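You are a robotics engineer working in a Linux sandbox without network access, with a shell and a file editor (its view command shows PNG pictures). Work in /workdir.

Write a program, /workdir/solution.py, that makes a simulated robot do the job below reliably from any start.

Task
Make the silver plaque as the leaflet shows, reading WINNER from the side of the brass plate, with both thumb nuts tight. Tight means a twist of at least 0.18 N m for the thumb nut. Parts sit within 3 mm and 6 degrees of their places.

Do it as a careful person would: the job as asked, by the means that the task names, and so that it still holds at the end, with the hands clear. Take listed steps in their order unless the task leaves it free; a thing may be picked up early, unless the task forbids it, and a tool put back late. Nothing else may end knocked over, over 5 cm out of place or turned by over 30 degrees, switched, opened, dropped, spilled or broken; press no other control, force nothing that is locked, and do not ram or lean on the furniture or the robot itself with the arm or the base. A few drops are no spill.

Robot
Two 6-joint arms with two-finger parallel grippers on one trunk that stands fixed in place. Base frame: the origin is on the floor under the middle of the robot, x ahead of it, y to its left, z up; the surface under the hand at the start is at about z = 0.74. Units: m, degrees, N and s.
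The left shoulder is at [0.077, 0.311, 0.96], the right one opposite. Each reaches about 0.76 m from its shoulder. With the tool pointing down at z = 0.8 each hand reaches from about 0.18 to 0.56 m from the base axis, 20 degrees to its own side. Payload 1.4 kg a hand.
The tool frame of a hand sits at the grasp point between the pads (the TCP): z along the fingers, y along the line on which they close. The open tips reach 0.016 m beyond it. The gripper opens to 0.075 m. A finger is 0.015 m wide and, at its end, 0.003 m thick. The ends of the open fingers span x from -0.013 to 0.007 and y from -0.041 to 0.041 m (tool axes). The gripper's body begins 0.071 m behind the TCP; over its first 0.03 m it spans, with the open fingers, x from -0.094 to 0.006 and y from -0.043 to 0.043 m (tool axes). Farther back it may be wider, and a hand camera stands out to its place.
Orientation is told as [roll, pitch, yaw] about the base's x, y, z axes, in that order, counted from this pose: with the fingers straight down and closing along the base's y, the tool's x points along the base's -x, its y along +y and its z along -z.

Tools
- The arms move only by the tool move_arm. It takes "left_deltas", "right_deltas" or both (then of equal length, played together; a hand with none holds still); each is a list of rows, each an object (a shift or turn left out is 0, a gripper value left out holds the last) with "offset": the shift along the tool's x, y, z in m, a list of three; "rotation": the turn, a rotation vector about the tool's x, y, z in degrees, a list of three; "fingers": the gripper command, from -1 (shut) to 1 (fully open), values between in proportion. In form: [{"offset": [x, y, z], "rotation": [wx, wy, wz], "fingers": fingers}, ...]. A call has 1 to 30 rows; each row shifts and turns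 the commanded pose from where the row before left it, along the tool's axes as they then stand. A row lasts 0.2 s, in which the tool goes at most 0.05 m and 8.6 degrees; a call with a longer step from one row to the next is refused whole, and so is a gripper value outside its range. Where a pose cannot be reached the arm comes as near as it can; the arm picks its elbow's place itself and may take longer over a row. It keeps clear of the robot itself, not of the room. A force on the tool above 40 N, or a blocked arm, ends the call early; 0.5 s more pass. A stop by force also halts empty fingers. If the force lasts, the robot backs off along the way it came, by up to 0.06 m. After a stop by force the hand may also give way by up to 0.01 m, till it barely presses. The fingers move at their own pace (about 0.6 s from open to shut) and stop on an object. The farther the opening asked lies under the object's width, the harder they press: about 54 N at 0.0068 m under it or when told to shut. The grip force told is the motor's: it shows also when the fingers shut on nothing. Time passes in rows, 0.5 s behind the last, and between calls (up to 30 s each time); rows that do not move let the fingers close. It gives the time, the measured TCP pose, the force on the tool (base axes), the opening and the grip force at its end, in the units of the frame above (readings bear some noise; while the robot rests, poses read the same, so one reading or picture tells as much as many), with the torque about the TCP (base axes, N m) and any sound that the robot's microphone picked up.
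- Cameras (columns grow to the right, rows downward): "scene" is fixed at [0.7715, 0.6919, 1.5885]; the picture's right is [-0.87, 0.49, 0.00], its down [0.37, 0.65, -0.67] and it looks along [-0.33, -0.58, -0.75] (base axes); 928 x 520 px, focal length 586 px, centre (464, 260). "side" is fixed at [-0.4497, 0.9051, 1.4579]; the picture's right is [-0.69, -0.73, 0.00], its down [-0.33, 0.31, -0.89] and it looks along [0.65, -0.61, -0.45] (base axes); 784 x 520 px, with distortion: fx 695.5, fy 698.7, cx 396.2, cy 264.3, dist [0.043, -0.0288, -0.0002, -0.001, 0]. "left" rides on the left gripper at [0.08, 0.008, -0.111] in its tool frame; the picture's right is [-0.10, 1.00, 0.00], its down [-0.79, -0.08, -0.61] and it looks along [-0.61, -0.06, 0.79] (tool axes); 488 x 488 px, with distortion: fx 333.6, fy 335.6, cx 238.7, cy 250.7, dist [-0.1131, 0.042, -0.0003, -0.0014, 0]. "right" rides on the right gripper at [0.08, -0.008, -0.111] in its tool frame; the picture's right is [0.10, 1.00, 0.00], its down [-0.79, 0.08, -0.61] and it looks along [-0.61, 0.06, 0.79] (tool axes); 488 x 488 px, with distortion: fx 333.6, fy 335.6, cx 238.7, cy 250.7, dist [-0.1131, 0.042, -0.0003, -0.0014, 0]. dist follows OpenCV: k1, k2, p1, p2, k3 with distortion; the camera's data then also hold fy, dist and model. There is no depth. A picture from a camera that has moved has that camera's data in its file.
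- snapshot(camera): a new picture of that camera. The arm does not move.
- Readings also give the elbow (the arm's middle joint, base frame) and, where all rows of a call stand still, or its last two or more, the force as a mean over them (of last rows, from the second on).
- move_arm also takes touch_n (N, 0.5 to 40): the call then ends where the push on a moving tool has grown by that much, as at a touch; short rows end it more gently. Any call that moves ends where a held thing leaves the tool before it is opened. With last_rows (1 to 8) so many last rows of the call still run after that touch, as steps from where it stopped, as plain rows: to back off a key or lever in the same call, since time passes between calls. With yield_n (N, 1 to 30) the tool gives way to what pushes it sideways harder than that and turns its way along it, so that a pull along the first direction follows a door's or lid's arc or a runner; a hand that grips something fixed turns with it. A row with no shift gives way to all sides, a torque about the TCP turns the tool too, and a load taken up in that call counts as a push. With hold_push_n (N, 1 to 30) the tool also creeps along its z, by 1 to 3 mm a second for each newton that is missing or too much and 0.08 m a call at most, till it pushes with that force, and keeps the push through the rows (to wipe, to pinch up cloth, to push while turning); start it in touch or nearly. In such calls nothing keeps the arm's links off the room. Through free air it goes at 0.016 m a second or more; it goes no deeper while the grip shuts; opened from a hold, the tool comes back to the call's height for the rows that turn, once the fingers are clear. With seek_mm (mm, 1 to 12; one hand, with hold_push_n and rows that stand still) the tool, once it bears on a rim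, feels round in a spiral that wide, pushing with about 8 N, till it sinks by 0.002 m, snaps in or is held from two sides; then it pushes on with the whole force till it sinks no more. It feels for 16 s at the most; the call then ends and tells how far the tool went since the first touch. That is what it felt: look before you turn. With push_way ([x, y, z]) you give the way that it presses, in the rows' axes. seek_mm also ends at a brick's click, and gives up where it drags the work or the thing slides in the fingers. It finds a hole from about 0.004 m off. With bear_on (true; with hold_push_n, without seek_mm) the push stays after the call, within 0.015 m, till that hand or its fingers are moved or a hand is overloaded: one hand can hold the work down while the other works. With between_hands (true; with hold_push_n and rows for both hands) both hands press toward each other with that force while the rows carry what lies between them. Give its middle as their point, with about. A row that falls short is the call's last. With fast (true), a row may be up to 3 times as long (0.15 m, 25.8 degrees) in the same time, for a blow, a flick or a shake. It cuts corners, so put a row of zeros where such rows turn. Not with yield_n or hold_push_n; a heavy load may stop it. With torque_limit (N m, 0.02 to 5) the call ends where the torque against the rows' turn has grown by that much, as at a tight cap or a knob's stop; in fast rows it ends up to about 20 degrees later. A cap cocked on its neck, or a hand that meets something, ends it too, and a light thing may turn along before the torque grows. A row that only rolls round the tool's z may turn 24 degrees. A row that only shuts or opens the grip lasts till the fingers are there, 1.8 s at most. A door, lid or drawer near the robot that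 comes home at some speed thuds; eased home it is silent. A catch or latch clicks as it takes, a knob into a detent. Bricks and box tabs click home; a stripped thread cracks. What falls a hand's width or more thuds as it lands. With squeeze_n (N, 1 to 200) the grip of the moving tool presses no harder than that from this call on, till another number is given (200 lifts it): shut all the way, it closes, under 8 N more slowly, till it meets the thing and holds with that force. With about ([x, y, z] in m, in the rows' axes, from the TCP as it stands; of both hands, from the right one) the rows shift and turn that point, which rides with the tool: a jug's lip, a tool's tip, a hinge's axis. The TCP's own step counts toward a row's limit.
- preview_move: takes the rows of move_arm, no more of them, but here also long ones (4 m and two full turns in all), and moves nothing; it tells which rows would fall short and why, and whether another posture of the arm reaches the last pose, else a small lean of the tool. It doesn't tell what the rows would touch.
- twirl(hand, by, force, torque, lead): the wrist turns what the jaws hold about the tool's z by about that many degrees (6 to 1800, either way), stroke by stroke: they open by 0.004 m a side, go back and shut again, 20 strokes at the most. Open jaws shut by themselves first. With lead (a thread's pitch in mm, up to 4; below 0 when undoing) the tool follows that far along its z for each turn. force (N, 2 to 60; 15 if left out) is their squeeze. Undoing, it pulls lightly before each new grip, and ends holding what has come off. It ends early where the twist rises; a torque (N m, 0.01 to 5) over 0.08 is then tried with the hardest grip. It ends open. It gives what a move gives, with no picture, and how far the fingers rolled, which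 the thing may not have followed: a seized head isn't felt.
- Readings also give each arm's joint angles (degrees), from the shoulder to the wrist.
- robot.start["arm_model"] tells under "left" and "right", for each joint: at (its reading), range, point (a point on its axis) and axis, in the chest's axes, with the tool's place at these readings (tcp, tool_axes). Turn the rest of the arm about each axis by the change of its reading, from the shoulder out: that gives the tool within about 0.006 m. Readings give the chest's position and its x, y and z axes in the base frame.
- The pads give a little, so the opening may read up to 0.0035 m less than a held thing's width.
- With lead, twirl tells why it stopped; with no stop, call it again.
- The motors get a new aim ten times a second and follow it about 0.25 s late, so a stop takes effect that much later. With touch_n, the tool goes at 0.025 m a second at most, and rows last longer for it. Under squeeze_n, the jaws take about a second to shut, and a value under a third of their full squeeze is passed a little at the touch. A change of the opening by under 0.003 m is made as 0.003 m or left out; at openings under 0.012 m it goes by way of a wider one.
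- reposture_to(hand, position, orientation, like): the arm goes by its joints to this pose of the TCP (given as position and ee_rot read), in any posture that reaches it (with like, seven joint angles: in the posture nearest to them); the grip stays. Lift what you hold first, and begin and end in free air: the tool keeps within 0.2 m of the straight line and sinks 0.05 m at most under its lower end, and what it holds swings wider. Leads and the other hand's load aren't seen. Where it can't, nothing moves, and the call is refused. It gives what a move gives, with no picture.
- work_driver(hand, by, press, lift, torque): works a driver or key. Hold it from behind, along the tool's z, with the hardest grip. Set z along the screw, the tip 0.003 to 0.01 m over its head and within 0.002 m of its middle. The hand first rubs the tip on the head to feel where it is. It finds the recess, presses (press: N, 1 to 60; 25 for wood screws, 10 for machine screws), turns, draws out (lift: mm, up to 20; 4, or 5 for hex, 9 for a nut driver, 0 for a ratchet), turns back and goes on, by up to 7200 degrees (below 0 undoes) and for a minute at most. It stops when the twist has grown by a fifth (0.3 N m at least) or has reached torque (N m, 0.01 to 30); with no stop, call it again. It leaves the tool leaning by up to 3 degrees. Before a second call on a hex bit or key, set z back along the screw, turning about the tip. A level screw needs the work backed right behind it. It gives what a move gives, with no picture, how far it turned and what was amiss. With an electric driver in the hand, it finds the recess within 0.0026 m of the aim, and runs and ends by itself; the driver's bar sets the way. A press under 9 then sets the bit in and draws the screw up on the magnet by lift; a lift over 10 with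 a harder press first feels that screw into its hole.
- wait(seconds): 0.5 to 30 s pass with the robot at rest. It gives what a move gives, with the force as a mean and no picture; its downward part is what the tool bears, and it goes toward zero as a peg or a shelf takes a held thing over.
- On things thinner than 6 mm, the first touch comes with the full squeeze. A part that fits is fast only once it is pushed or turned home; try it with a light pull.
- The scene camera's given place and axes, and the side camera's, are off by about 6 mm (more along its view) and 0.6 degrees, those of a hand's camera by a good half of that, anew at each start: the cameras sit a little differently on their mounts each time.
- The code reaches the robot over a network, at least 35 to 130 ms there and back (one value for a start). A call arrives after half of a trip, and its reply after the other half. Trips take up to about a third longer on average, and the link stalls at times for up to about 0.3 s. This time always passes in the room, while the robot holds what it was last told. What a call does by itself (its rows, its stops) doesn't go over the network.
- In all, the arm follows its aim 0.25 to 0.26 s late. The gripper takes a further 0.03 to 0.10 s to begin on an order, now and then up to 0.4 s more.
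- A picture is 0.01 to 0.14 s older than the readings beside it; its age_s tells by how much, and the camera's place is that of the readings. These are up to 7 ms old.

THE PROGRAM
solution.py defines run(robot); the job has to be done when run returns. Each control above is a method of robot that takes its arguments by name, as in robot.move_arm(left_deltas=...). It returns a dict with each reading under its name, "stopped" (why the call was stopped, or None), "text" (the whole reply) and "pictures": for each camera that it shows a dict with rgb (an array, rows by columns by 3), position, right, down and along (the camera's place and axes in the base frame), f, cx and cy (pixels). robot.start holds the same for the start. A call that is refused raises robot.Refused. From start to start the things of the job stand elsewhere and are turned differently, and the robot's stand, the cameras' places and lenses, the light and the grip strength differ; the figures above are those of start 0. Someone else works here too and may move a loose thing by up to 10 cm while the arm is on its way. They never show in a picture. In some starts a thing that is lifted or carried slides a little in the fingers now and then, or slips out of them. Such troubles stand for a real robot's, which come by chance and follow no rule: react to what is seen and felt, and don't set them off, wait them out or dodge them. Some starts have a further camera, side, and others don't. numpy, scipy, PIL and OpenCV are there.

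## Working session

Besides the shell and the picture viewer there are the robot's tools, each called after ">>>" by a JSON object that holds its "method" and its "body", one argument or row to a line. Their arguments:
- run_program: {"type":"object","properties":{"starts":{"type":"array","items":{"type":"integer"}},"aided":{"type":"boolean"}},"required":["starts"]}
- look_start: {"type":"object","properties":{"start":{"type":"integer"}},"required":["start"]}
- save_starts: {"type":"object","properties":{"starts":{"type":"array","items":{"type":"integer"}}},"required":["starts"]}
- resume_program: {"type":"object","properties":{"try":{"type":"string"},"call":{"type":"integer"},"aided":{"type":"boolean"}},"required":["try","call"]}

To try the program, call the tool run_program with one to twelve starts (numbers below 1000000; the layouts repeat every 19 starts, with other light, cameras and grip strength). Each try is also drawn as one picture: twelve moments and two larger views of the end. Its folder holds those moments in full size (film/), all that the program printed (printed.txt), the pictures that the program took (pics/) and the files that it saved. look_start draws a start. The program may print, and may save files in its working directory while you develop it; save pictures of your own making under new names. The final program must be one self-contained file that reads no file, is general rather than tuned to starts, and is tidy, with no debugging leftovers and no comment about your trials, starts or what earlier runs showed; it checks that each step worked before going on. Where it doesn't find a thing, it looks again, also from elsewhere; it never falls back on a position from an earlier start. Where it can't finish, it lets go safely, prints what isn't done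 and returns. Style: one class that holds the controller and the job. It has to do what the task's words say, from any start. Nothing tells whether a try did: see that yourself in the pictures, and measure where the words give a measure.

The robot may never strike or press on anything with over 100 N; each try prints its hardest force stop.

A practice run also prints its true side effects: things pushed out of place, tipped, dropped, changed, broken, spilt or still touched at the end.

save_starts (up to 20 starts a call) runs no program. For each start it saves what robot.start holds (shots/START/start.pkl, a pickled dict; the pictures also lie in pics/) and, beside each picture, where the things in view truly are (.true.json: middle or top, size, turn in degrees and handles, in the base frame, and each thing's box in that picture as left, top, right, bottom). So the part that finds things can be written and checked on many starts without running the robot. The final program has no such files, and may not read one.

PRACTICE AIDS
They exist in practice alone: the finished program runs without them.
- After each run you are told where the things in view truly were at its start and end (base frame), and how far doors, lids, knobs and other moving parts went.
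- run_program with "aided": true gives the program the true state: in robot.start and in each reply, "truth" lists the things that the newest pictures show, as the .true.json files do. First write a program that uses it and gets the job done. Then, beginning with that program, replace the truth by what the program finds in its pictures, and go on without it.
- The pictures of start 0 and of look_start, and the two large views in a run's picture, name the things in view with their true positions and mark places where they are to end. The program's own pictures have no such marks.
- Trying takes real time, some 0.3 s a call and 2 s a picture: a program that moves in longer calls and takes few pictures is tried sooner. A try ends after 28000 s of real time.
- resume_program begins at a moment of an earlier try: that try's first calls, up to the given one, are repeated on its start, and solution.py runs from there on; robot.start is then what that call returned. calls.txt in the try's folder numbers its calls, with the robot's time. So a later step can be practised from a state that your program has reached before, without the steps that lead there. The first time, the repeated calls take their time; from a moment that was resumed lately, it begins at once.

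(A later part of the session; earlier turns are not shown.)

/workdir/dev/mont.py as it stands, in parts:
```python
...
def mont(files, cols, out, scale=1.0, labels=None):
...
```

```bash
cd /workdir; ls; ls dev runs; cat dev/kin.py; cat dev/lib.py
```

```text
dev
pics
runs
shots
solution.py
start0
tmp
dev:
__pycache__
edge.py
err.py
err2.py
fitall.py
geo.py
kin.py
lib.py
mont.py
vis.py

runs:
002_start0
003_start0
004_start0
004_start10
004_start5
005_start2
005_start5
006_start0
007_start0
import numpy as np, pickle
from scipy.spatial.transform import Rotation as Rot
DOWN=np.diag([-1.,1,-1])
def rv(v): return Rot.from_rotvec(np.asarray(v,float)).as_matrix()
def rx(d): return rv([np.radians(d),0,0])
def ry(d): return rv([0,np.radians(d),0])
def rz(d): return rv([0,0,np.radians(d)])
def rpy(e): return Rot.from_euler('xyz',e,degrees=True).as_matrix()@DOWN
def torpy(R): return Rot.from_matrix(R@DOWN).as_euler('xyz',degrees=True)
IDX=[0,1,3,4,5,6]
class Arm:
    def __init__(s,start,h):
        m=start['arm_model'][h]; C=np.array(start['chest axes']).T; c=np.array(start['chest position'])
        s.q0=np.array(m['at'])[IDX]; s.rng=np.array(m['range'])[IDX]
        s.P=np.array(m['point'])[IDX]@C.T+c; A=np.array(m['axis'])[IDX]@C.T; s.A=A/np.linalg.norm(A,axis=1)[:,None]
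        s.t=C@np.array(m['tcp'])+c; s.R=C@np.array(m['tool_axes']).T
    def fk(s,q,jac=False):
        R=np.eye(3);t=np.zeros(3);P=[];A=[]
        for i in range(6):
            P.append(R@s.P[i]+t);A.append(R@s.A[i])
            Ri=rv(s.A[i]*np.radians(q[i]-s.q0[i]))
            t=R@(s.P[i]-Ri@s.P[i])+t;R=R@Ri
        p=R@s.t+t;Rt=R@s.R
        if not jac: return p,Rt
        P=np.array(P);A=np.array(A)
        return p,Rt,np.vstack([np.cross(A,p-P).T,A.T]),P
    def ik(s,p,R,q=None,it=60):
        q=np.array(s.q0 if q is None else q,float)
        for k in range(it):
            pp,RR,J,_=s.fk(q,True)
            e=np.r_[p-pp,0.3*Rot.from_matrix(R@RR.T).as_rotvec()];J=J*np.r_[1,1,1,.3,.3,.3][:,None]
            if np.abs(e).max()<1e-5: break
            d=np.degrees(np.linalg.solve(J.T@J+1e-4*np.eye(6),J.T@e)); d*=min(1,20/np.abs(d).max())
            q=np.clip(q+d,s.rng[:,0],s.rng[:,1])
        return q,np.linalg.norm(e)
if __name__=='__main__':
    st=pickle.load(open('../shots/0/start.pkl','rb'))
    np.set_printoptions(precision=4,suppress=True,linewidth=150)
    for h in ('left','right'):
        a=Arm(st,h)
        p,R,J,P=a.fk([0,0,0,0,90,0],True);print(h,p,R,P,J[3:].T,sep='\n')
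    a=Arm(st,'left')
    for yaw in (0,45,90,115):
      for tilt in (-30,-15,0,10,20,30,40,50):
        R=rz(yaw)@ry(-tilt)@DOWN; q=None;best=None
        for x in np.arange(0.4,0.85,0.005):
            q,e=a.ik(np.array([x,0.3,0.785]),R,q)
            if e<5e-4:best=(x,q.copy())
        print(yaw,tilt,best)
import numpy as np, pickle, time
from kin import *
np.set_printoptions(precision=4,suppress=True,linewidth=170)
class Bot:
    def __init__(s,robot,limit=600):
        import faulthandler; faulthandler.dump_traceback_later(limit,exit=True,file=open('watchdog.txt','w'))
        s.robot=robot; s.r=robot.start; st=robot.start
        if 'arm_model' not in st: st=pickle.load(open('/workdir/shots/0/start.pkl','rb'))
        s.arm={h:Arm(st,h) for h in ('left','right')}
        s.cmd={h:s.pose(h) for h in s.arm}
        s.log=[dict(kind='start',r={k:v for k,v in robot.start.items() if k!='pictures'})]; s.n=0; s.truth=robot.start.get('truth')
    def pose(s,h): return np.array(s.r[h+'_position']),rpy(s.r[h+'_ee_rot'])
    def q(s,h): return np.array(s.r[h+'_joint angles'])[IDX]
    def call(s,name,**kw):
        r=getattr(s.robot,name)(**kw); s.n+=1
        if 'time' in r: s.r=r
        if 'truth' in r: s.truth=r['truth']
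        s.log.append(dict(kind=name,n=s.n,kw=kw,r={k:v for k,v in r.items() if k!='pictures'},state={k:v for k,v in s.r.items() if k not in('pictures','truth','text','arm_model')},cmd=dict(s.cmd)))
        return r
    def rows(s,h,p,R,step=0.03,ang=8,n=None,fingers=None):
        p0,R0=s.cmd[h];p=np.array(p,float)
        w=Rot.from_matrix(R0.T@R).as_rotvec()
        n=n or int(max(1,np.ceil(np.linalg.norm(p-p0)/step),np.ceil(np.degrees(np.linalg.norm(w))/ang)))
        rows=[dict(offset=list((R0@rv(w*i/n)).T@(p-p0)/n),rotation=list(np.degrees(w/n))) for i in range(n)]
        if fingers is not None:
            for x in rows:x['fingers']=fingers
        s.cmd[h]=(p,R)
        return rows
    def go(s,h,p,R,step=0.03,ang=8,n=None,fingers=None,quiet=False,**kw):
        q,e=s.arm[h].ik(np.array(p,float),R,s.q(h))
        if e>5e-4: print('UNREACH',h,p,e); return None
        rows=s.rows(h,p,R,step,ang,n,fingers)
        for k in range(0,len(rows),30): r=s.call('move_arm',**{h+'_deltas':rows[k:k+30]},**kw)
        s.log[-1]['qcmd']=q
        if not quiet: print(s.n,h,np.round(p,4),np.round(torpy(R),1),'->',r[h+'_position'],r[h+'_ee_rot'],r[h+'_contact_force'],r[h+'_gripper_width'],r['stopped'],'dq',np.round(s.q(h)-q,2))
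        return r
    def grip(s,h,f,**kw):
        r=s.call('move_arm',**{h+'_deltas':[dict(fingers=f)]},**kw); print(s.n,'grip',f,r[h+'_gripper_width'],r[h+'_finger_force'],r[h+'_position'],r[h+'_contact_force'],r['stopped']); return r
    def snap(s,c): return s.call('snapshot',camera=c)['pictures'][c]
    def save(s): pickle.dump(s.log,open('log.pkl','wb'))
    def goq(s,h,q1,fingers=None,**kw):
        a=s.arm[h]; q0,_=a.ik(*s.cmd[h],s.q(h)); q1=np.array(q1,float)
        n=int(np.ceil(np.abs(q1-q0).max()/6))+1
        while True:
            ps=[a.fk(q0+(q1-q0)*i/n) for i in range(n+1)]
            if max(max(np.linalg.norm(u[0]-v[0])/0.04,np.degrees(Rot.from_matrix(u[1].T@v[1]).magnitude())/8) for u,v in zip(ps,ps[1:]))<1: break
            n+=1
        rows=[]
        for p,R in ps[1:]: rows+=s.rows(h,p,R,n=1,fingers=fingers)
        for k in range(0,len(rows),30): r=s.call('move_arm',**{h+'_deltas':rows[k:k+30]},**kw)
        s.log[-1]['qcmd']=q1
        return r
    def snap2(s,c):
        p=s.snap(c); s.log[-1]['pic']=p; s.log[-1]['cam']=c; return p
    def thing(s,name): return [t for t in s.truth if name in t['name']]
```

```bash
cd /workdir; cat dev/vis.py; cat dev/edge.py; cat dev/err2.py; cat dev/mont.py; cat solution.py
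```

```text
import numpy as np, cv2, json, glob, pickle
from kin import *
def project(pic,X):
    z=np.maximum(X[:,2],1e-3);x=X[:,0]/z;y=X[:,1]/z
    k1,k2,p1,p2,_=pic.get('dist',np.zeros(5));r2=np.minimum(x*x+y*y,2.0);g=1+k1*r2+k2*r2*r2
    return np.c_[pic['f']*(x*g+2*p1*x*y+p2*(r2+2*x*x))+pic['cx'],pic.get('fy',pic['f'])*(y*g+p1*(r2+2*y*y)+2*p2*x*y)+pic['cy']]
def campose(pic):
    R=np.array([pic['right'],pic['down'],pic['along']]).T;u,_,v=np.linalg.svd(R);return np.array(pic['position']),u@v
def loadpic(f):
    p=json.load(open(f[:-4]+'.json'));p['rgb']=cv2.imread(f)[:,:,::-1].copy();return p
def ortho(pic,t,R,z,x0,x1,y0,y1,res):
    xs=np.arange(x1,x0,-res);ys=np.arange(y1,y0,-res)
    X,Y=np.meshgrid(xs,ys,indexing='ij');P=np.c_[X.ravel(),Y.ravel(),np.full(X.size,z)]
    uv=project(pic,(P-t)@R).astype(np.float32).reshape(*X.shape,2)
    return cv2.remap(pic['rgb'],uv[...,0],uv[...,1],cv2.INTER_CUBIC)
from vis import *
def box(w,h,cx=0,cy=0,r=0):
    if not r: return np.array([[-w,-h],[w,-h],[w,h],[-w,h]])/2+[cx,cy]
    o=[]
    for k,(sx,sy) in enumerate(((1,-1),(1,1),(-1,1),(-1,-1))):
        for a in np.radians(np.linspace(-90,0,4)+90*k): o.append([sx*(w/2-r)+r*np.cos(a),sy*(h/2-r)+r*np.sin(a)])
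    return np.array(o)+[cx,cy]
def circle(r,cx=0,cy=0,n=16): a=np.arange(n)*2*np.pi/n; return np.c_[r*np.cos(a)+cx,r*np.sin(a)+cy]
def samples(poly,z,step,hole=False,margin=1.0):
    P=[];N=[]
    for a,b in zip(poly,np.roll(poly,-1,0)):
        L=np.linalg.norm(b-a);t=(b-a)/L;n=max(1,int((L-2*margin)/step)+1)
        for s in (np.linspace(margin+(L-2*margin)/n/2,L-margin-(L-2*margin)/n/2,n) if L>2*margin else [L/2]):
            P.append([*(a+t*s),z]);N.append([t[1],-t[0],0])
    return np.array(P)/1000,np.array(N)*(-1 if hole else 1)
def feats(rgb):
    r,g,b=np.moveaxis(rgb.astype(np.float32),2,0)
    return dict(red=np.maximum(r-np.maximum(g,b)*1.0,0),grey=np.minimum(np.minimum(r,g),b),blue=np.maximum(b-(r+g)/2,0),yel=np.maximum(np.minimum(r,g)-b,0),lum=(r+g+b)/3)
def grab(im,uv):
    return cv2.remap(im,uv[...,0].astype(np.float32),uv[...,1].astype(np.float32),cv2.INTER_LINEAR,borderMode=cv2.BORDER_REPLICATE)
def search(pic,F,X,Nn,rad,ok):
    """X, Nn in camera frame"""
    uv=project(pic,X);T=np.cross(Nn[1],Nn[0]);t=project(pic,X+1e-4*T)-uv;t/=np.linalg.norm(t,axis=1)[:,None]+1e-12
    n=np.c_[t[:,1],-t[:,0]];n*=np.sign(((project(pic,X+1e-4*Nn[0])-uv)*n).sum(1))[:,None]
    s=np.arange(-rad-3,rad+3.01,0.5)
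    pts=uv[:,None]+n[:,None]*s[None,:,None]
    pr=sum(grab(F,pts+t[:,None]*k) for k in (-1,0,1))/3
    ins=(pr[:,:-12]+pr[:,1:-11]+pr[:,2:-10])/3;out=(pr[:,12:]+pr[:,11:-1]+pr[:,10:-2])/3
    g=pr[:,5:-7]-pr[:,7:-5];ss=s[6:-6]
    sc=g*np.clip((ins-out)/(ins+5),0,1)*np.exp(-(ss/rad)**2*0.7)
    k=sc.argmax(1);i=np.arange(len(k))
    w=np.stack([np.maximum(pr[i,k+6+d-1]-pr[i,k+6+d+1],0) for d in range(-4,5)],1)**2
    off=ss[k]+(w*np.arange(-4,5)*0.5).sum(1)/(w.sum(1)+1e-9)
    H,W=F.shape;m=uv+n*off[:,None]
    good=(g[i,k]>5)&((ins-out)[i,k]>0.4*ins[i,k])&(ins[i,k]>25)&(X[:,2]>0.03)&(m>4).all(1)&(m<[W-5,H-5]).all(1)&(grab(ok,m[None])[0]>0.99)&(np.abs(X[:,:2]/X[:,2:]).max(1)<1.0)
    return m,n,good
def jac(pic,X,n):
    z=X[:,2];a=pic['f']*np.c_[n/z[:,None],-(n*X[:,:2]).sum(1)/z**2]
    return a
def gripmask(rgb):
    im=cv2.GaussianBlur(rgb,(0,0),1.2).astype(int);mx=im.max(2);mn=im.min(2)
    m=((mx-mn<0.22*mx+6)&(mx<125)).astype(np.uint8);m[:185]=0
    m=cv2.morphologyEx(m,cv2.MORPH_OPEN,np.ones((7,7),np.uint8));m[410:]=1
    _,lab=cv2.connectedComponents(m);m=(lab==lab[450,240]).astype(np.uint8)
    return 1-cv2.dilate(m,np.ones((9,9),np.uint8)).astype(np.float32)
G=dict(hx=168,hr=4.35,ww=27,wh=31,pitch=35)
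def strips(G=G):
    o=[]
    o.append(('red','b_out',*samples(box(376,58,r=5),0,6)))
    o.append(('grey','w_out',*samples(box(368,50,r=5),0,6)))
    for s in (-1,1):
        o.append(('red',f'b_hole{s}',*samples(circle(G['hr']/np.cos(np.pi/16),s*G['hx']),0,6,True)))
        o.append(('grey',f'w_hole{s}',*samples(circle(G['hr']/np.cos(np.pi/16),s*G['hx']),0,6,True)))
    for k in range(8): o.append(('grey',f'w_win{k}',*samples(box(G['ww'],G['wh'],(k-3.5)*G['pitch']),0,6,True,2)))
    return o
def world(x,y):
    o=[]
    for f,name,P,N in strips():
        c=np.array([x-(0.088 if name[0]=='w' else 0),y,0.769]);R=rz(-90)
        o.append((f,name,P@R.T+c,N@R.T))
    return o
def fitcam(pic,M,t,R,coarse=True):
    F=feats(pic['rgb']);ok=gripmask(pic['rgb']);t0=t.copy()
    grp={}
    for f in ('red','grey'):
        sel=[m for m in M if m[0]==f];grp[f]=(np.vstack([m[2] for m in sel]),np.vstack([m[3] for m in sel]),np.concatenate([[m[1]]*len(m[2]) for m in sel]))
    if coarse:
        r,g,b=np.moveaxis(cv2.GaussianBlur(pic['rgb'],(0,0),1).astype(np.float32),2,0)
        C=dict(red=((r>1.7*g)&(r>1.6*b)&(r>60)),grey=(b>=g)&(r>0.7*b)&(b>r)&(r>85))
        C={k:cv2.GaussianBlur(v.astype(np.float32),(0,0),2) for k,v in C.items()}
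        best=(-1e9,)
        sh=np.array([(a,b) for a in range(-48,49,3) for b in range(-48,49,3)],float)
        for roll in (-6,-3,0,3,6):
            Rr=R@rz(roll);sc=0
            for f,(P,N,_) in grp.items():
                X=(P-t)@Rr;v=(X[:,2]>0.03)&(np.abs(X[:,:2]/X[:,2:]).max(1)<0.9)
                if v.sum()<2: continue
                a=project(pic,(P[v]-N[v]*0.003-t)@Rr)[None]+sh[:,None];b=project(pic,(P[v]+N[v]*0.004-t)@Rr)[None]+sh[:,None]
                sc=sc+((grab(C[f],a)-grab(C[f],b))*grab(ok,b)).sum(1)
            sc=sc*np.exp(-(sh**2).sum(1)/2/90**2)
            if np.max(sc)>best[0]: best=(np.max(sc),Rr,sh[np.argmax(sc)])
        R=best[1]@rv([best[2][1]/360,-best[2][0]/360,0])
    for rad in (10,10,7,5,3,2,2):
        obs=[]
        for f,(P,N,nm) in grp.items():
            m,n,g=search(pic,F[f],(P-t)@R,(N@R,np.tile(R[2],(len(N),1))),rad,ok)
            m=m-n*(0.27 if f=='grey' else 0.42*(((t-P)*N).sum(1)>0.02)[:,None])
            obs.append((P[g],N[g],nm[g],m[g],n[g]))
        P,N,nm,m,n=[np.concatenate(x) for x in zip(*obs)]
        if len(P)<30: return None
        for it in range(4):
            X=(P-t)@R;e=((project(pic,X)-m)*n).sum(1);a=jac(pic,X,n)
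            J=np.c_[-a,np.cross(a,X)];w=1/(1+(e/(0.25*rad))**2)
            H=(J.T*w)@J/0.3**2+np.diag([1/0.02**2]*3+[1/0.1**2]*3)
            d=-np.linalg.solve(H,(J.T*w)@e/0.3**2)
            t=t+R@d[:3];R=R@rv(d[3:])
    return dict(t=t,R=R,P=P,N=N,nm=nm,m=m,n=n,e=e,H=H,w=w)
if __name__=='__main__':
    from mont import mont
    L=pickle.load(open('../runs/004_start10/log.pkl','rb'))
    S=[l for l in L if 'pic' in l and l['cam']!='scene'];M=world(0.458,0.165);out=[];ims=[]
    for l in S:
        p=l['pic'];t,R=campose(p);r=fitcam(p,M,t,R);out.append(r)
        im=p['rgb'][:,:,::-1].copy()
        if r:
            for u,w in zip(r['m'],r['w']): cv2.circle(im,tuple(np.round(u).astype(int)),2,(0,255,0) if w>.5 else (255,0,255),-1)
        ims.append(im)
    print([(k,len(r['e']),round(float(np.median(abs(r['e']))),2),round(float((abs(r['e'])<1).mean()),2)) if r else None for k,r in enumerate(out)])
    mont(ims[1::6],4,'../tmp/a.png',0.75)
    pickle.dump(out,open('../tmp/fit10.pkl','wb'))
from edge import *
from scipy.optimize import least_squares
np.set_printoptions(precision=2,suppress=True,linewidth=170)
D=pickle.load(open('../tmp/D.pkl','rb'))
st=pickle.load(open('../shots/0/start.pkl','rb'))
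import copy
def run(key,use):
    s,h=key;o=[d for d in D[key] if np.linalg.norm(d['t']-d['t0'])<0.028];a=Arm(st,h)
    Rm=o[0]['Rt'].T@o[0]['R0'];tm=o[0]['Rt'].T@(o[0]['t0']-o[0]['p'])
    for d in o:
        d['qq'],_=a.ik(d['p'],d['Rt'],d['q']);p,R,J,P=a.fk(d['qq'],True)
        ms=[(1.5,(P[1]+P[2])/2,1),(1.0,(P[2]+P[3])/2,2),(0.45,P[3],3),(0.4,P[4],4),(0.75,p+R@np.array([-0.04,0,-0.1]),5)]
        d['g']=np.array([sum(J[3:,i]@np.cross(c-P[i],[0,0,-9.8*m]) for m,c,k in ms if k>=i) for i in range(6)])
        d['s']=np.sign(d['qcmd']-d['q']) if 'qcmd' in d else np.zeros(6)
    spec=dict(off=(6,3.),mt=(3,3.),mr=(3,.5),sag=(6,.5),back=(6,.3),bt=(3,5.),br=(3,.5),gain=(6,1.),link=(18,1.),axis=(18,.3),sin=(12,1.),tr=(3,3.))
    spec={k:v for k,v in spec.items() if k in use};sig=np.concatenate([[v[1]]*v[0] for v in spec.values()])
    def un(x):
        r={};i=0
        for k,(n,_) in spec.items(): r[k]=x[i:i+n];i+=n
        return r
    def res(x,raw=False):
        u=un(x);e=[];b=copy.copy(a)
        if 'link' in u: b.P=a.P+u['link'].reshape(6,3)/1000
        if 'axis' in u: b.A=a.A+np.radians(u['axis'].reshape(6,3));b.A/=np.linalg.norm(b.A,axis=1)[:,None]
        for d in o:
            q=d['qq']+u.get('off',0)+u.get('sag',0)*d['g']+u.get('back',0)*d['s']+u.get('gain',0)*(d['qq']-[0,30,90,60,90,0])/100
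            if 'sin' in u: q=q+u['sin'][:6]*np.sin(np.radians(d['qq']))+u['sin'][6:]*np.cos(np.radians(d['qq']))
            p,R=b.fk(q)
            if 'bt' in u: B=rv(np.radians(u['br']));p=B@(p-a.P[0])+a.P[0]+u['bt']/1000;R=B@R
            if 'tr' in u: R=R@rv(np.radians(u['tr']))
            t=p+R@(tm+u['mt']/1000);Rc=R@Rm@rv(np.radians(u['mr']))
            ref=Rm.T@-tm
            e.append(np.r_[(t+Rc@ref-d['t']-d['R']@ref)*1000/0.4,np.degrees(Rot.from_matrix(Rc@d['R'].T).as_rotvec())/0.15])
        if raw: return np.array(e)*[.4,.4,.4,.15,.15,.15]
        return np.r_[np.ravel(e),x/sig]
    r=least_squares(res,np.zeros(len(sig)),max_nfev=6)
    print(key,len(o),'rms',np.sqrt((res(r.x,True)**2).mean(0)),' '.join(f'{k}{v}' for k,v in un(r.x).items() if k not in('link','axis','sin')))
import sys
for use in (['off'],['off','sag'],['off','sag','back'],['off','sag','back','bt','br'],['off','sag','back','bt','br','gain'],['off','sag','back','bt','br','link','axis']):
    print(use)
    for key in ((10,'left'),(10,'right'),(0,'left')): run(key,use+['mt','mr'])
import cv2, numpy as np, sys
def mont(files, cols, out, scale=1.0, labels=None):
    ims=[]
    for i,f in enumerate(files):
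        im=cv2.imread(f) if isinstance(f,str) else f
        if scale!=1: im=cv2.resize(im,None,fx=scale,fy=scale,interpolation=cv2.INTER_AREA if scale<1 else cv2.INTER_CUBIC)
        im=im.copy()
        t=labels[i] if labels else (f[-28:] if isinstance(f,str) else str(i))
        cv2.putText(im,t,(4,14),0,0.45,(0,0,0),3);cv2.putText(im,t,(4,14),0,0.45,(0,255,255),1)
        ims.append(im)
    h=max(i.shape[0] for i in ims);w=max(i.shape[1] for i in ims)
    rows=(len(ims)+cols-1)//cols
    M=np.zeros((rows*h,cols*w,3),np.uint8)
    for k,im in enumerate(ims):
        r,c=divmod(k,cols);M[r*h:r*h+im.shape[0],c*w:c*w+im.shape[1]]=im
    cv2.imwrite(out,M)
if __name__=='__main__':
    mont(sys.argv[4:],int(sys.argv[1]),sys.argv[3],float(sys.argv[2]))
import sys; sys.path.insert(0,'/workdir/dev')
from lib import *
def run(robot):
    b=Bot(robot,400);h='left';a=b.arm[h]
    b.go(h,[0.42,0.22,0.84],DOWN)
    q,_=a.ik(np.array([0.42,0.22,0.84]),DOWN,b.q(h))
    rng=np.random.default_rng(0);np.set_printoptions(precision=2)
    def play(qs,**kw):
        rows=[]
        for x in qs: rows+=b.rows(h,*a.fk(x))
        b.call('move_arm',left_deltas=rows,**kw);return a.ik(*b.pose(h),b.q(h))[0]
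    D=np.array([.25,.9,.6,.4,.4,.4])
    meths=dict(
      d1=lambda t:[t+k*D*2 for k in (1,-.87,.75,-.62,.5,-.37,.25,-.12,0)],
      d2=lambda t:[t+k*D*2.5*(-1)**i for i,k in enumerate(np.linspace(1,0,16))],
      d3=lambda t:[t+k*D*1.8*(-1)**(i//2) for i,k in enumerate(np.linspace(1,0.2,20))]+[t],
      d4=lambda t:[t+k*D*np.array([1,1,-1,1,1,1])*3*(-1)**i for i,k in enumerate(np.linspace(1,0,24))],
      r1=lambda t:[t+k*np.array([1,1,-1,1,1,1])*1. for k in np.linspace(-3,0,7)],
      r2=lambda t:[t+k*np.array([1,-1,1,-1,1,1])*1. for k in np.linspace(-3,0,4)],
    )
    for name,f in meths.items():
        E=[];P=[]
        for k in range(8):
            t=q+rng.uniform(-1.5,1.5,6);qq=play(f(t));E.append(qq-t);P.append((a.fk(qq)[0]-a.fk(t)[0])*1000)
        print(name,np.mean(E,0),np.std(E,0),np.mean(P,0),np.std(P,0))
    play([q])
    print('unreachable');r=b.call('move_arm',left_deltas=[dict(offset=[-.03,0,0])]*8);print(r['left_position'],r['stopped'],r['text'][-400:])
    r=b.call('move_arm',left_deltas=[dict(offset=[.03,0,0])]*4);print(r['left_position'],r['stopped'])
    b.cmd[h]=b.pose(h)
    b.go(h,[0.415,0.16,0.83],DOWN,fingers=-1);b.snap2(h)
    print('touch');r=b.go(h,[0.415,0.16,0.74],DOWN,touch_n=4,step=0.004);print(r['text'][:300])
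    r=b.call('move_arm',left_deltas=[dict(offset=[0,0,-.02])]);print(r['left_position'],r['stopped'])
    b.cmd[h]=b.pose(h);b.go(h,[0.40,0.212,0.83],DOWN,fingers=-0.2);b.go(h,[0.412,0.212,0.83],DOWN);b.snap2(h);b.snap2('scene');b.snap2('side')
    print('push rest');b.go(h,[0.412,0.24,0.80],DOWN,fingers=-1);b.go(h,[0.412,0.24,0.772],DOWN);b.snap2(h);b.go(h,[0.412,0.205,0.772],DOWN,step=0.004,touch_n=10);b.snap2(h);print(b.thing('rest'),b.thing('board'))
    b.save()
```

```bash
cd /workdir; ls start0/pics runs/003_start0/pics | head -80; cat shots/0/pics/000_scene.true.json | head -c 3500
```

```text
runs/003_start0/pics:
000_left.json
000_left.png
000_right.json
000_right.png
000_scene.json
000_scene.png
000_side.json
000_side.png
002_left.json
002_left.png
004_left.json
004_left.png
006_left.json
006_left.png
009_left.json
009_left.png
011_left.json
011_left.png
013_left.json
013_left.png
016_left.json
016_left.png
018_left.json
018_left.png
020_left.json
020_left.png
022_left.json
022_left.png
025_left.json
025_left.png
027_left.json
027_left.png
029_left.json
029_left.png
032_left.json
032_left.png
034_left.json
034_left.png
036_left.json
036_left.png
038_right.json
038_right.png
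041_right.json
041_right.png
043_right.json
043_right.png
045_right.json
045_right.png
047_right.json
047_right.png
050_right.json
050_right.png
052_right.json
052_right.png
054_right.json
054_right.png
057_right.json
057_right.png
059_right.json
059_right.png
060_scene.json
060_scene.png
061_side.json
061_side.png

start0/pics:
000_left.json
000_left.png
000_right.json
000_right.png
000_scene.json
000_scene.png
000_side.json
000_side.png
{"time_s": 0.0, "things": [{"name": "backing strip", "centre": [0.458, 0.065, 0.765], "size": [0.376, 0.058, 0.008], "yaw": -90.0, "tilt": 0, "foot_top_z": [0.761, 0.769], "box": [390, 210, 514, 357]}, {"name": "window strip", "centre": [0.37, 0.065, 0.765], "size": [0.368, 0.05, 0.008], "yaw": -90.0, "tilt": 0, "foot_top_z": [0.761, 0.769], "box": [431, 197, 553, 332]}, {"name": "star tile", "centre": [0.488, -0.173, 0.759], "size": [0.026, 0.03, 0.02], "yaw": -32.0, "tilt": 0, "foot_top_z": [0.749, 0.769], "box": [372, 201, 387, 217]}, {"name": "letter w tile", "centre": [0.37, 0.315, 0.759], "size": [0.026, 0.03, 0.02], "yaw": 0.0, "tilt": 0, "foot_top_z": [0.749, 0.769], "box": [553, 344, 577, 369]}, {"name": "letter i tile", "centre": [0.365, -0.288, 0.759], "size": [0.026, 0.03, 0.02], "yaw": 9.0, "tilt": 0, "foot_top_z": [0.749, 0.769], "box": [399, 153, 416, 169]}, {"name": "letter n tile", "centre": [0.639, 0.328, 0.759], "size": [0.026, 0.03, 0.02], "yaw": 9.0, "tilt": 0, "foot_top_z": [0.749, 0.769], "box": [413, 425, 439, 454]}, {"name": "letter n tile", "centre": [0.44, -0.185, 0.759], "size": [0.026, 0.03, 0.02], "yaw": -90.0, "tilt": 0, "foot_top_z": [0.749, 0.769], "box": [388, 189, 407, 207]}, {"name": "letter e tile", "centre": [0.343, 0.403, 0.759], "size": [0.026, 0.03, 0.02], "yaw": -91.0, "tilt": 0, "foot_top_z": [0.749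, 0.769], "box": [598, 376, 625, 402]}, {"name": "letter r tile", "centre": [0.399, 0.422, 0.759], "size": [0.026, 0.03, 0.02], "yaw": -3.0, "tilt": 0, "foot_top_z": [0.749, 0.769], "box": [578, 401, 604, 429]}, {"name": "star tile", "centre": [0.71, -0.304, 0.756], "size": [0.026, 0.03, 0.02], "yaw": -23.0, "tilt": 23, "foot_top_z": [0.739, 0.773], "box": [248, 203, 266, 218]}, {"name": "thumb nut", "centre": [0.644, 0.376, 0.76], "size": [0.028, 0.028, 0.022], "yaw": 7.0, "tilt": 0, "foot_top_z": [0.749, 0.771], "box": [428, 454, 447, 477]}, {"name": "thumb nut", "centre": [0.48, -0.225, 0.76], "size": [0.028, 0.028, 0.022], "yaw": 91.0, "tilt": 0, "foot_top_z": [0.749, 0.771], "box": [365, 184, 379, 199]}, {"name": "letter t tile", "centre": [0.37, -0.185, 0.759], "size": [0.026, 0.03, 0.02], "yaw": -180.0, "tilt": 0, "foot_top_z": [0.749, 0.769], "box": [418, 178, 435, 195]}, {"name": "letter l tile", "centre": [0.44, 0.315, 0.759], "size": [0.026, 0.03, 0.02], "yaw": -90.0, "tilt": 0, "foot_top_z": [0.749, 0.769], "box": [518, 362, 543, 387]}, {"name": "strip rest", "centre": [0.415, 0.065, 0.755], "size": [0.306, 0.15, 0.012], "yaw": -90.0, "tilt": 0, "foot_top_z": [0.749, 0.761], "box": [396, 209, 546, 347]}, {"name": "plaque base", "centre": [0.572, 0.065, 0.775], "size": [0.39, 0.1, 0.052], "yaw": -90.0, "tilt": 0, "foot_top_z": [0.749, 0.801], "box": [326, 223, 469, 400]}]}
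```

View /workdir/start0/pics/000_scene.png

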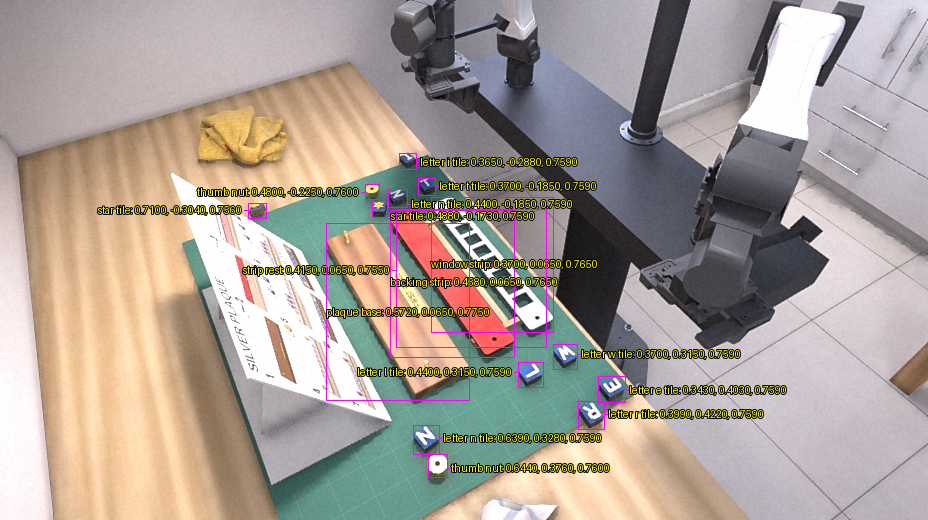

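```bash
cd /workdir; pip list 2>/dev/null | head -30; timeout 60 python dev/mont.py 4 0.8 tmp/a.png runs/003_start0/pics/{002,004,006,009,011,016,020,025,029,032,034,036}_left.png
```

```text
(no output)
```

View /workdir/tmp/a.png

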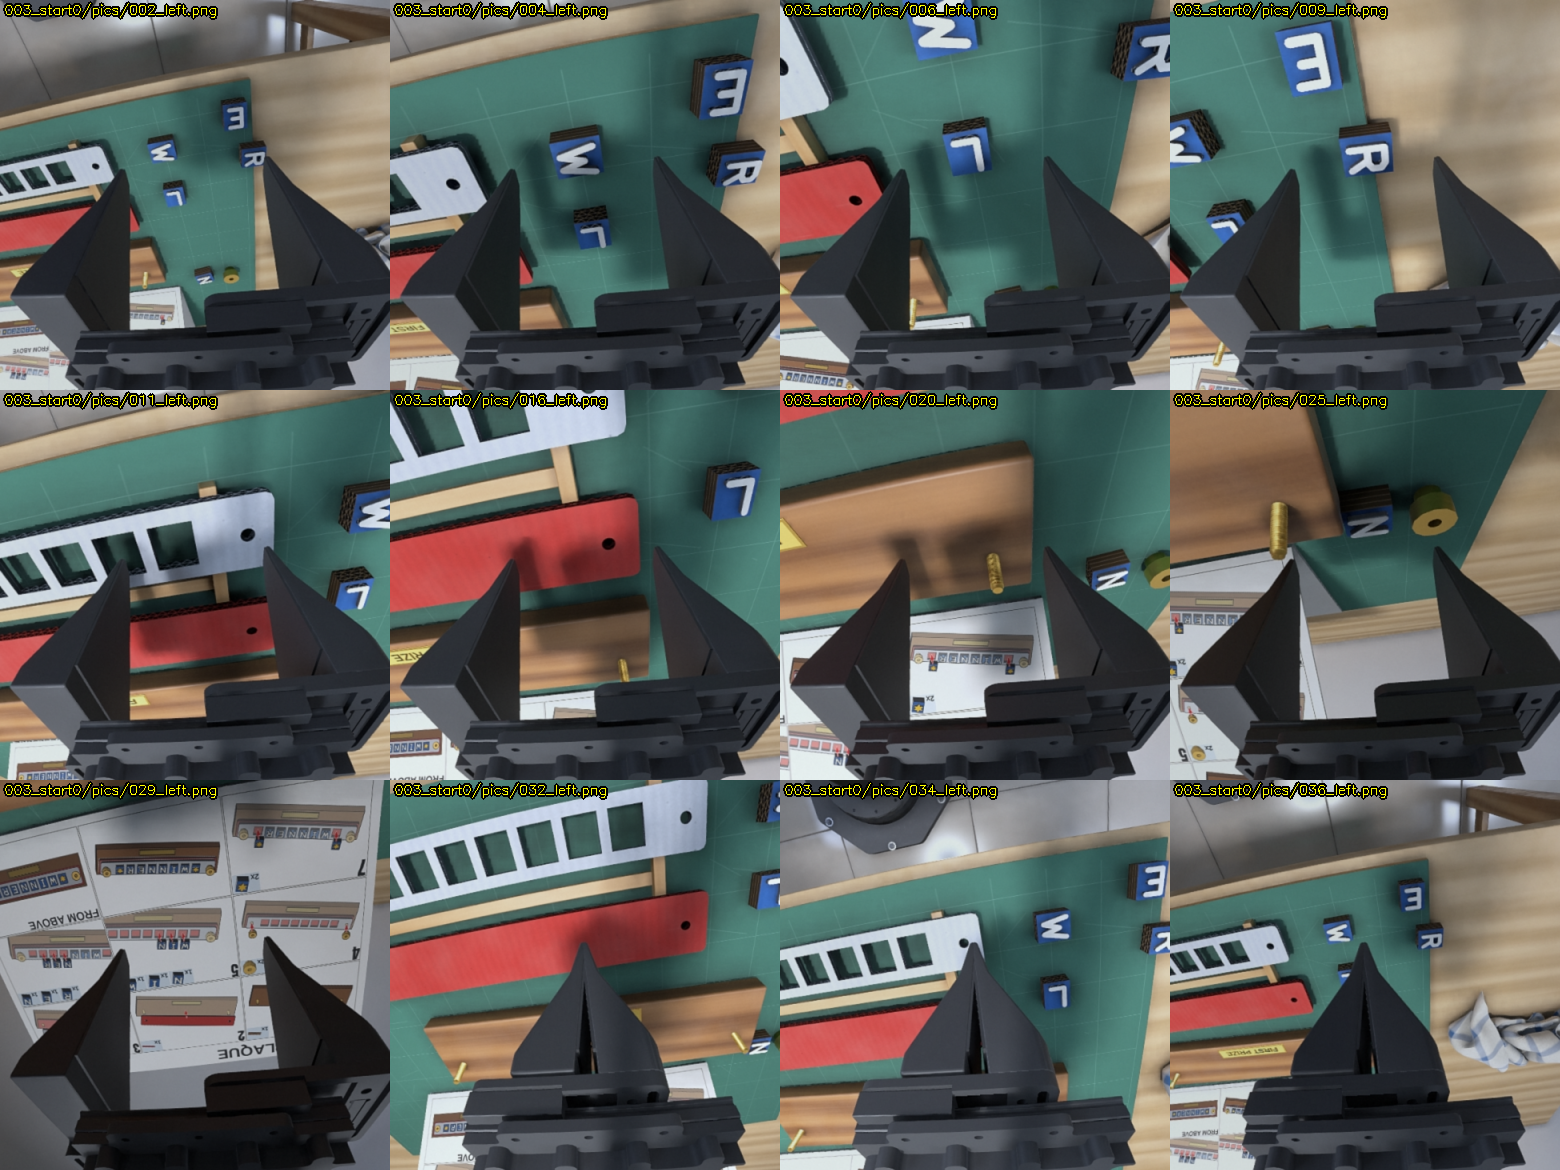

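```bash
cd /workdir; cat > tmp/lay.py <<'E'
import json,glob,pickle
for s in range(19):
    T={}
    for f in glob.glob(f'shots/{s}/pics/*.true.json'):
        for t in json.load(open(f))['things']: T[(t['name'],tuple(t['centre']))]=t
    b=[t for t in T.values() if t['name']=='plaque base'][0]['centre']
    st=pickle.load(open(f'shots/{s}/start.pkl','rb'))
    sp=[(t['name'].replace('letter ','').replace(' tile',''),t['centre'],t['yaw'],t['tilt']) for t in T.values() if t['tilt']>3]
    far=[(t['name'].replace('letter ','').replace(' tile',''),t['centre'][:2]) for t in T.values() if ('tile' in t['name'] or 'nut' in t['name']) and ((t['centre'][0]-.06)**2+(abs(t['centre'][1])-.3)**2)**.5>0.665]
    print(s,b[:2],len(T),'L',[round(v,2) for v in st['left_position']],'R',[round(v,2) for v in st['right_position']],sp,'FAR',far)
E
timeout 60 python tmp/lay.py
cat > tmp/z.py <<'E'
import sys; sys.path.insert(0,'dev')
from mont import *
def crop(f,x,y,r=60): im=cv2.imread(f); return cv2.resize(im[max(0,y-r):y+r,max(0,x-r):x+r],None,fx=3.2,fy=3.2,interpolation=cv2.INTER_CUBIC)
d='runs/003_start0/pics/'
ims=[crop(d+'020_left.png',270,225),crop(d+'025_left.png',140,170),crop(d+'025_left.png',325,150),crop(d+'020_left.png',290,100),crop(d+'009_left.png',175,75),crop(d+'009_left.png',245,185),crop(d+'004_left.png',235,190),crop(d+'006_left.png',235,185),crop(d+'004_left.png',150,250),crop(d+'004_left.png',340,240),crop(d+'032_left.png',243,245),crop(d+'011_left.png',270,190)]
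mont(ims,4,'tmp/a.png')
E
timeout 60 python tmp/z.py
```

```text
0 [0.572, 0.065] 16 L [0.27, 0.46, 0.97] R [0.29, -0.16, 0.97] [('star', [0.71, -0.304, 0.756], -23.0, 23)] FAR []
1 [0.622, -0.035] 16 L [0.26, 0.08, 1.01] R [0.33, -0.22, 0.97] [] FAR []
2 [0.572, 0.015] 16 L [0.31, 0.12, 0.97] R [0.34, -0.2, 0.97] [] FAR []
3 [0.622, 0.115] 16 L [0.34, 0.2, 0.97] R [0.28, -0.44, 0.97] [] FAR [('star', [0.718, -0.197])]
4 [0.572, 0.165] 16 L [0.32, 0.23, 1.03] R [0.29, -0.42, 0.97] [('thumb nut', [0.397, 0.54, 0.752], 44.0, 65)] FAR []
5 [0.622, 0.015] 16 L [0.28, 0.44, 1.02] R [0.33, -0.21, 0.97] [] FAR []
6 [0.572, -0.035] 16 L [0.27, 0.04, 0.97] R [0.32, -0.23, 0.97] [('r', [0.405, 0.333, 0.756], 129.0, 24)] FAR []
7 [0.622, 0.065] 16 L [0.31, 0.13, 0.97] R [0.3, -0.15, 1.0] [('i', [0.444, -0.307, 0.755], -131.0, 19)] FAR []Traceback (most recent call last):
  File "/workdir/tmp/lay.py", line 6, in <module>
    b=[t for t in T.values() if t['name']=='plaque base'][0]['centre']
      ~~~~~~~~~~~~~~~~~~~~~~~~~~~~~~~~~~~~~~~~~~~~~~~~~~~^^^
IndexError: list index out of range
```

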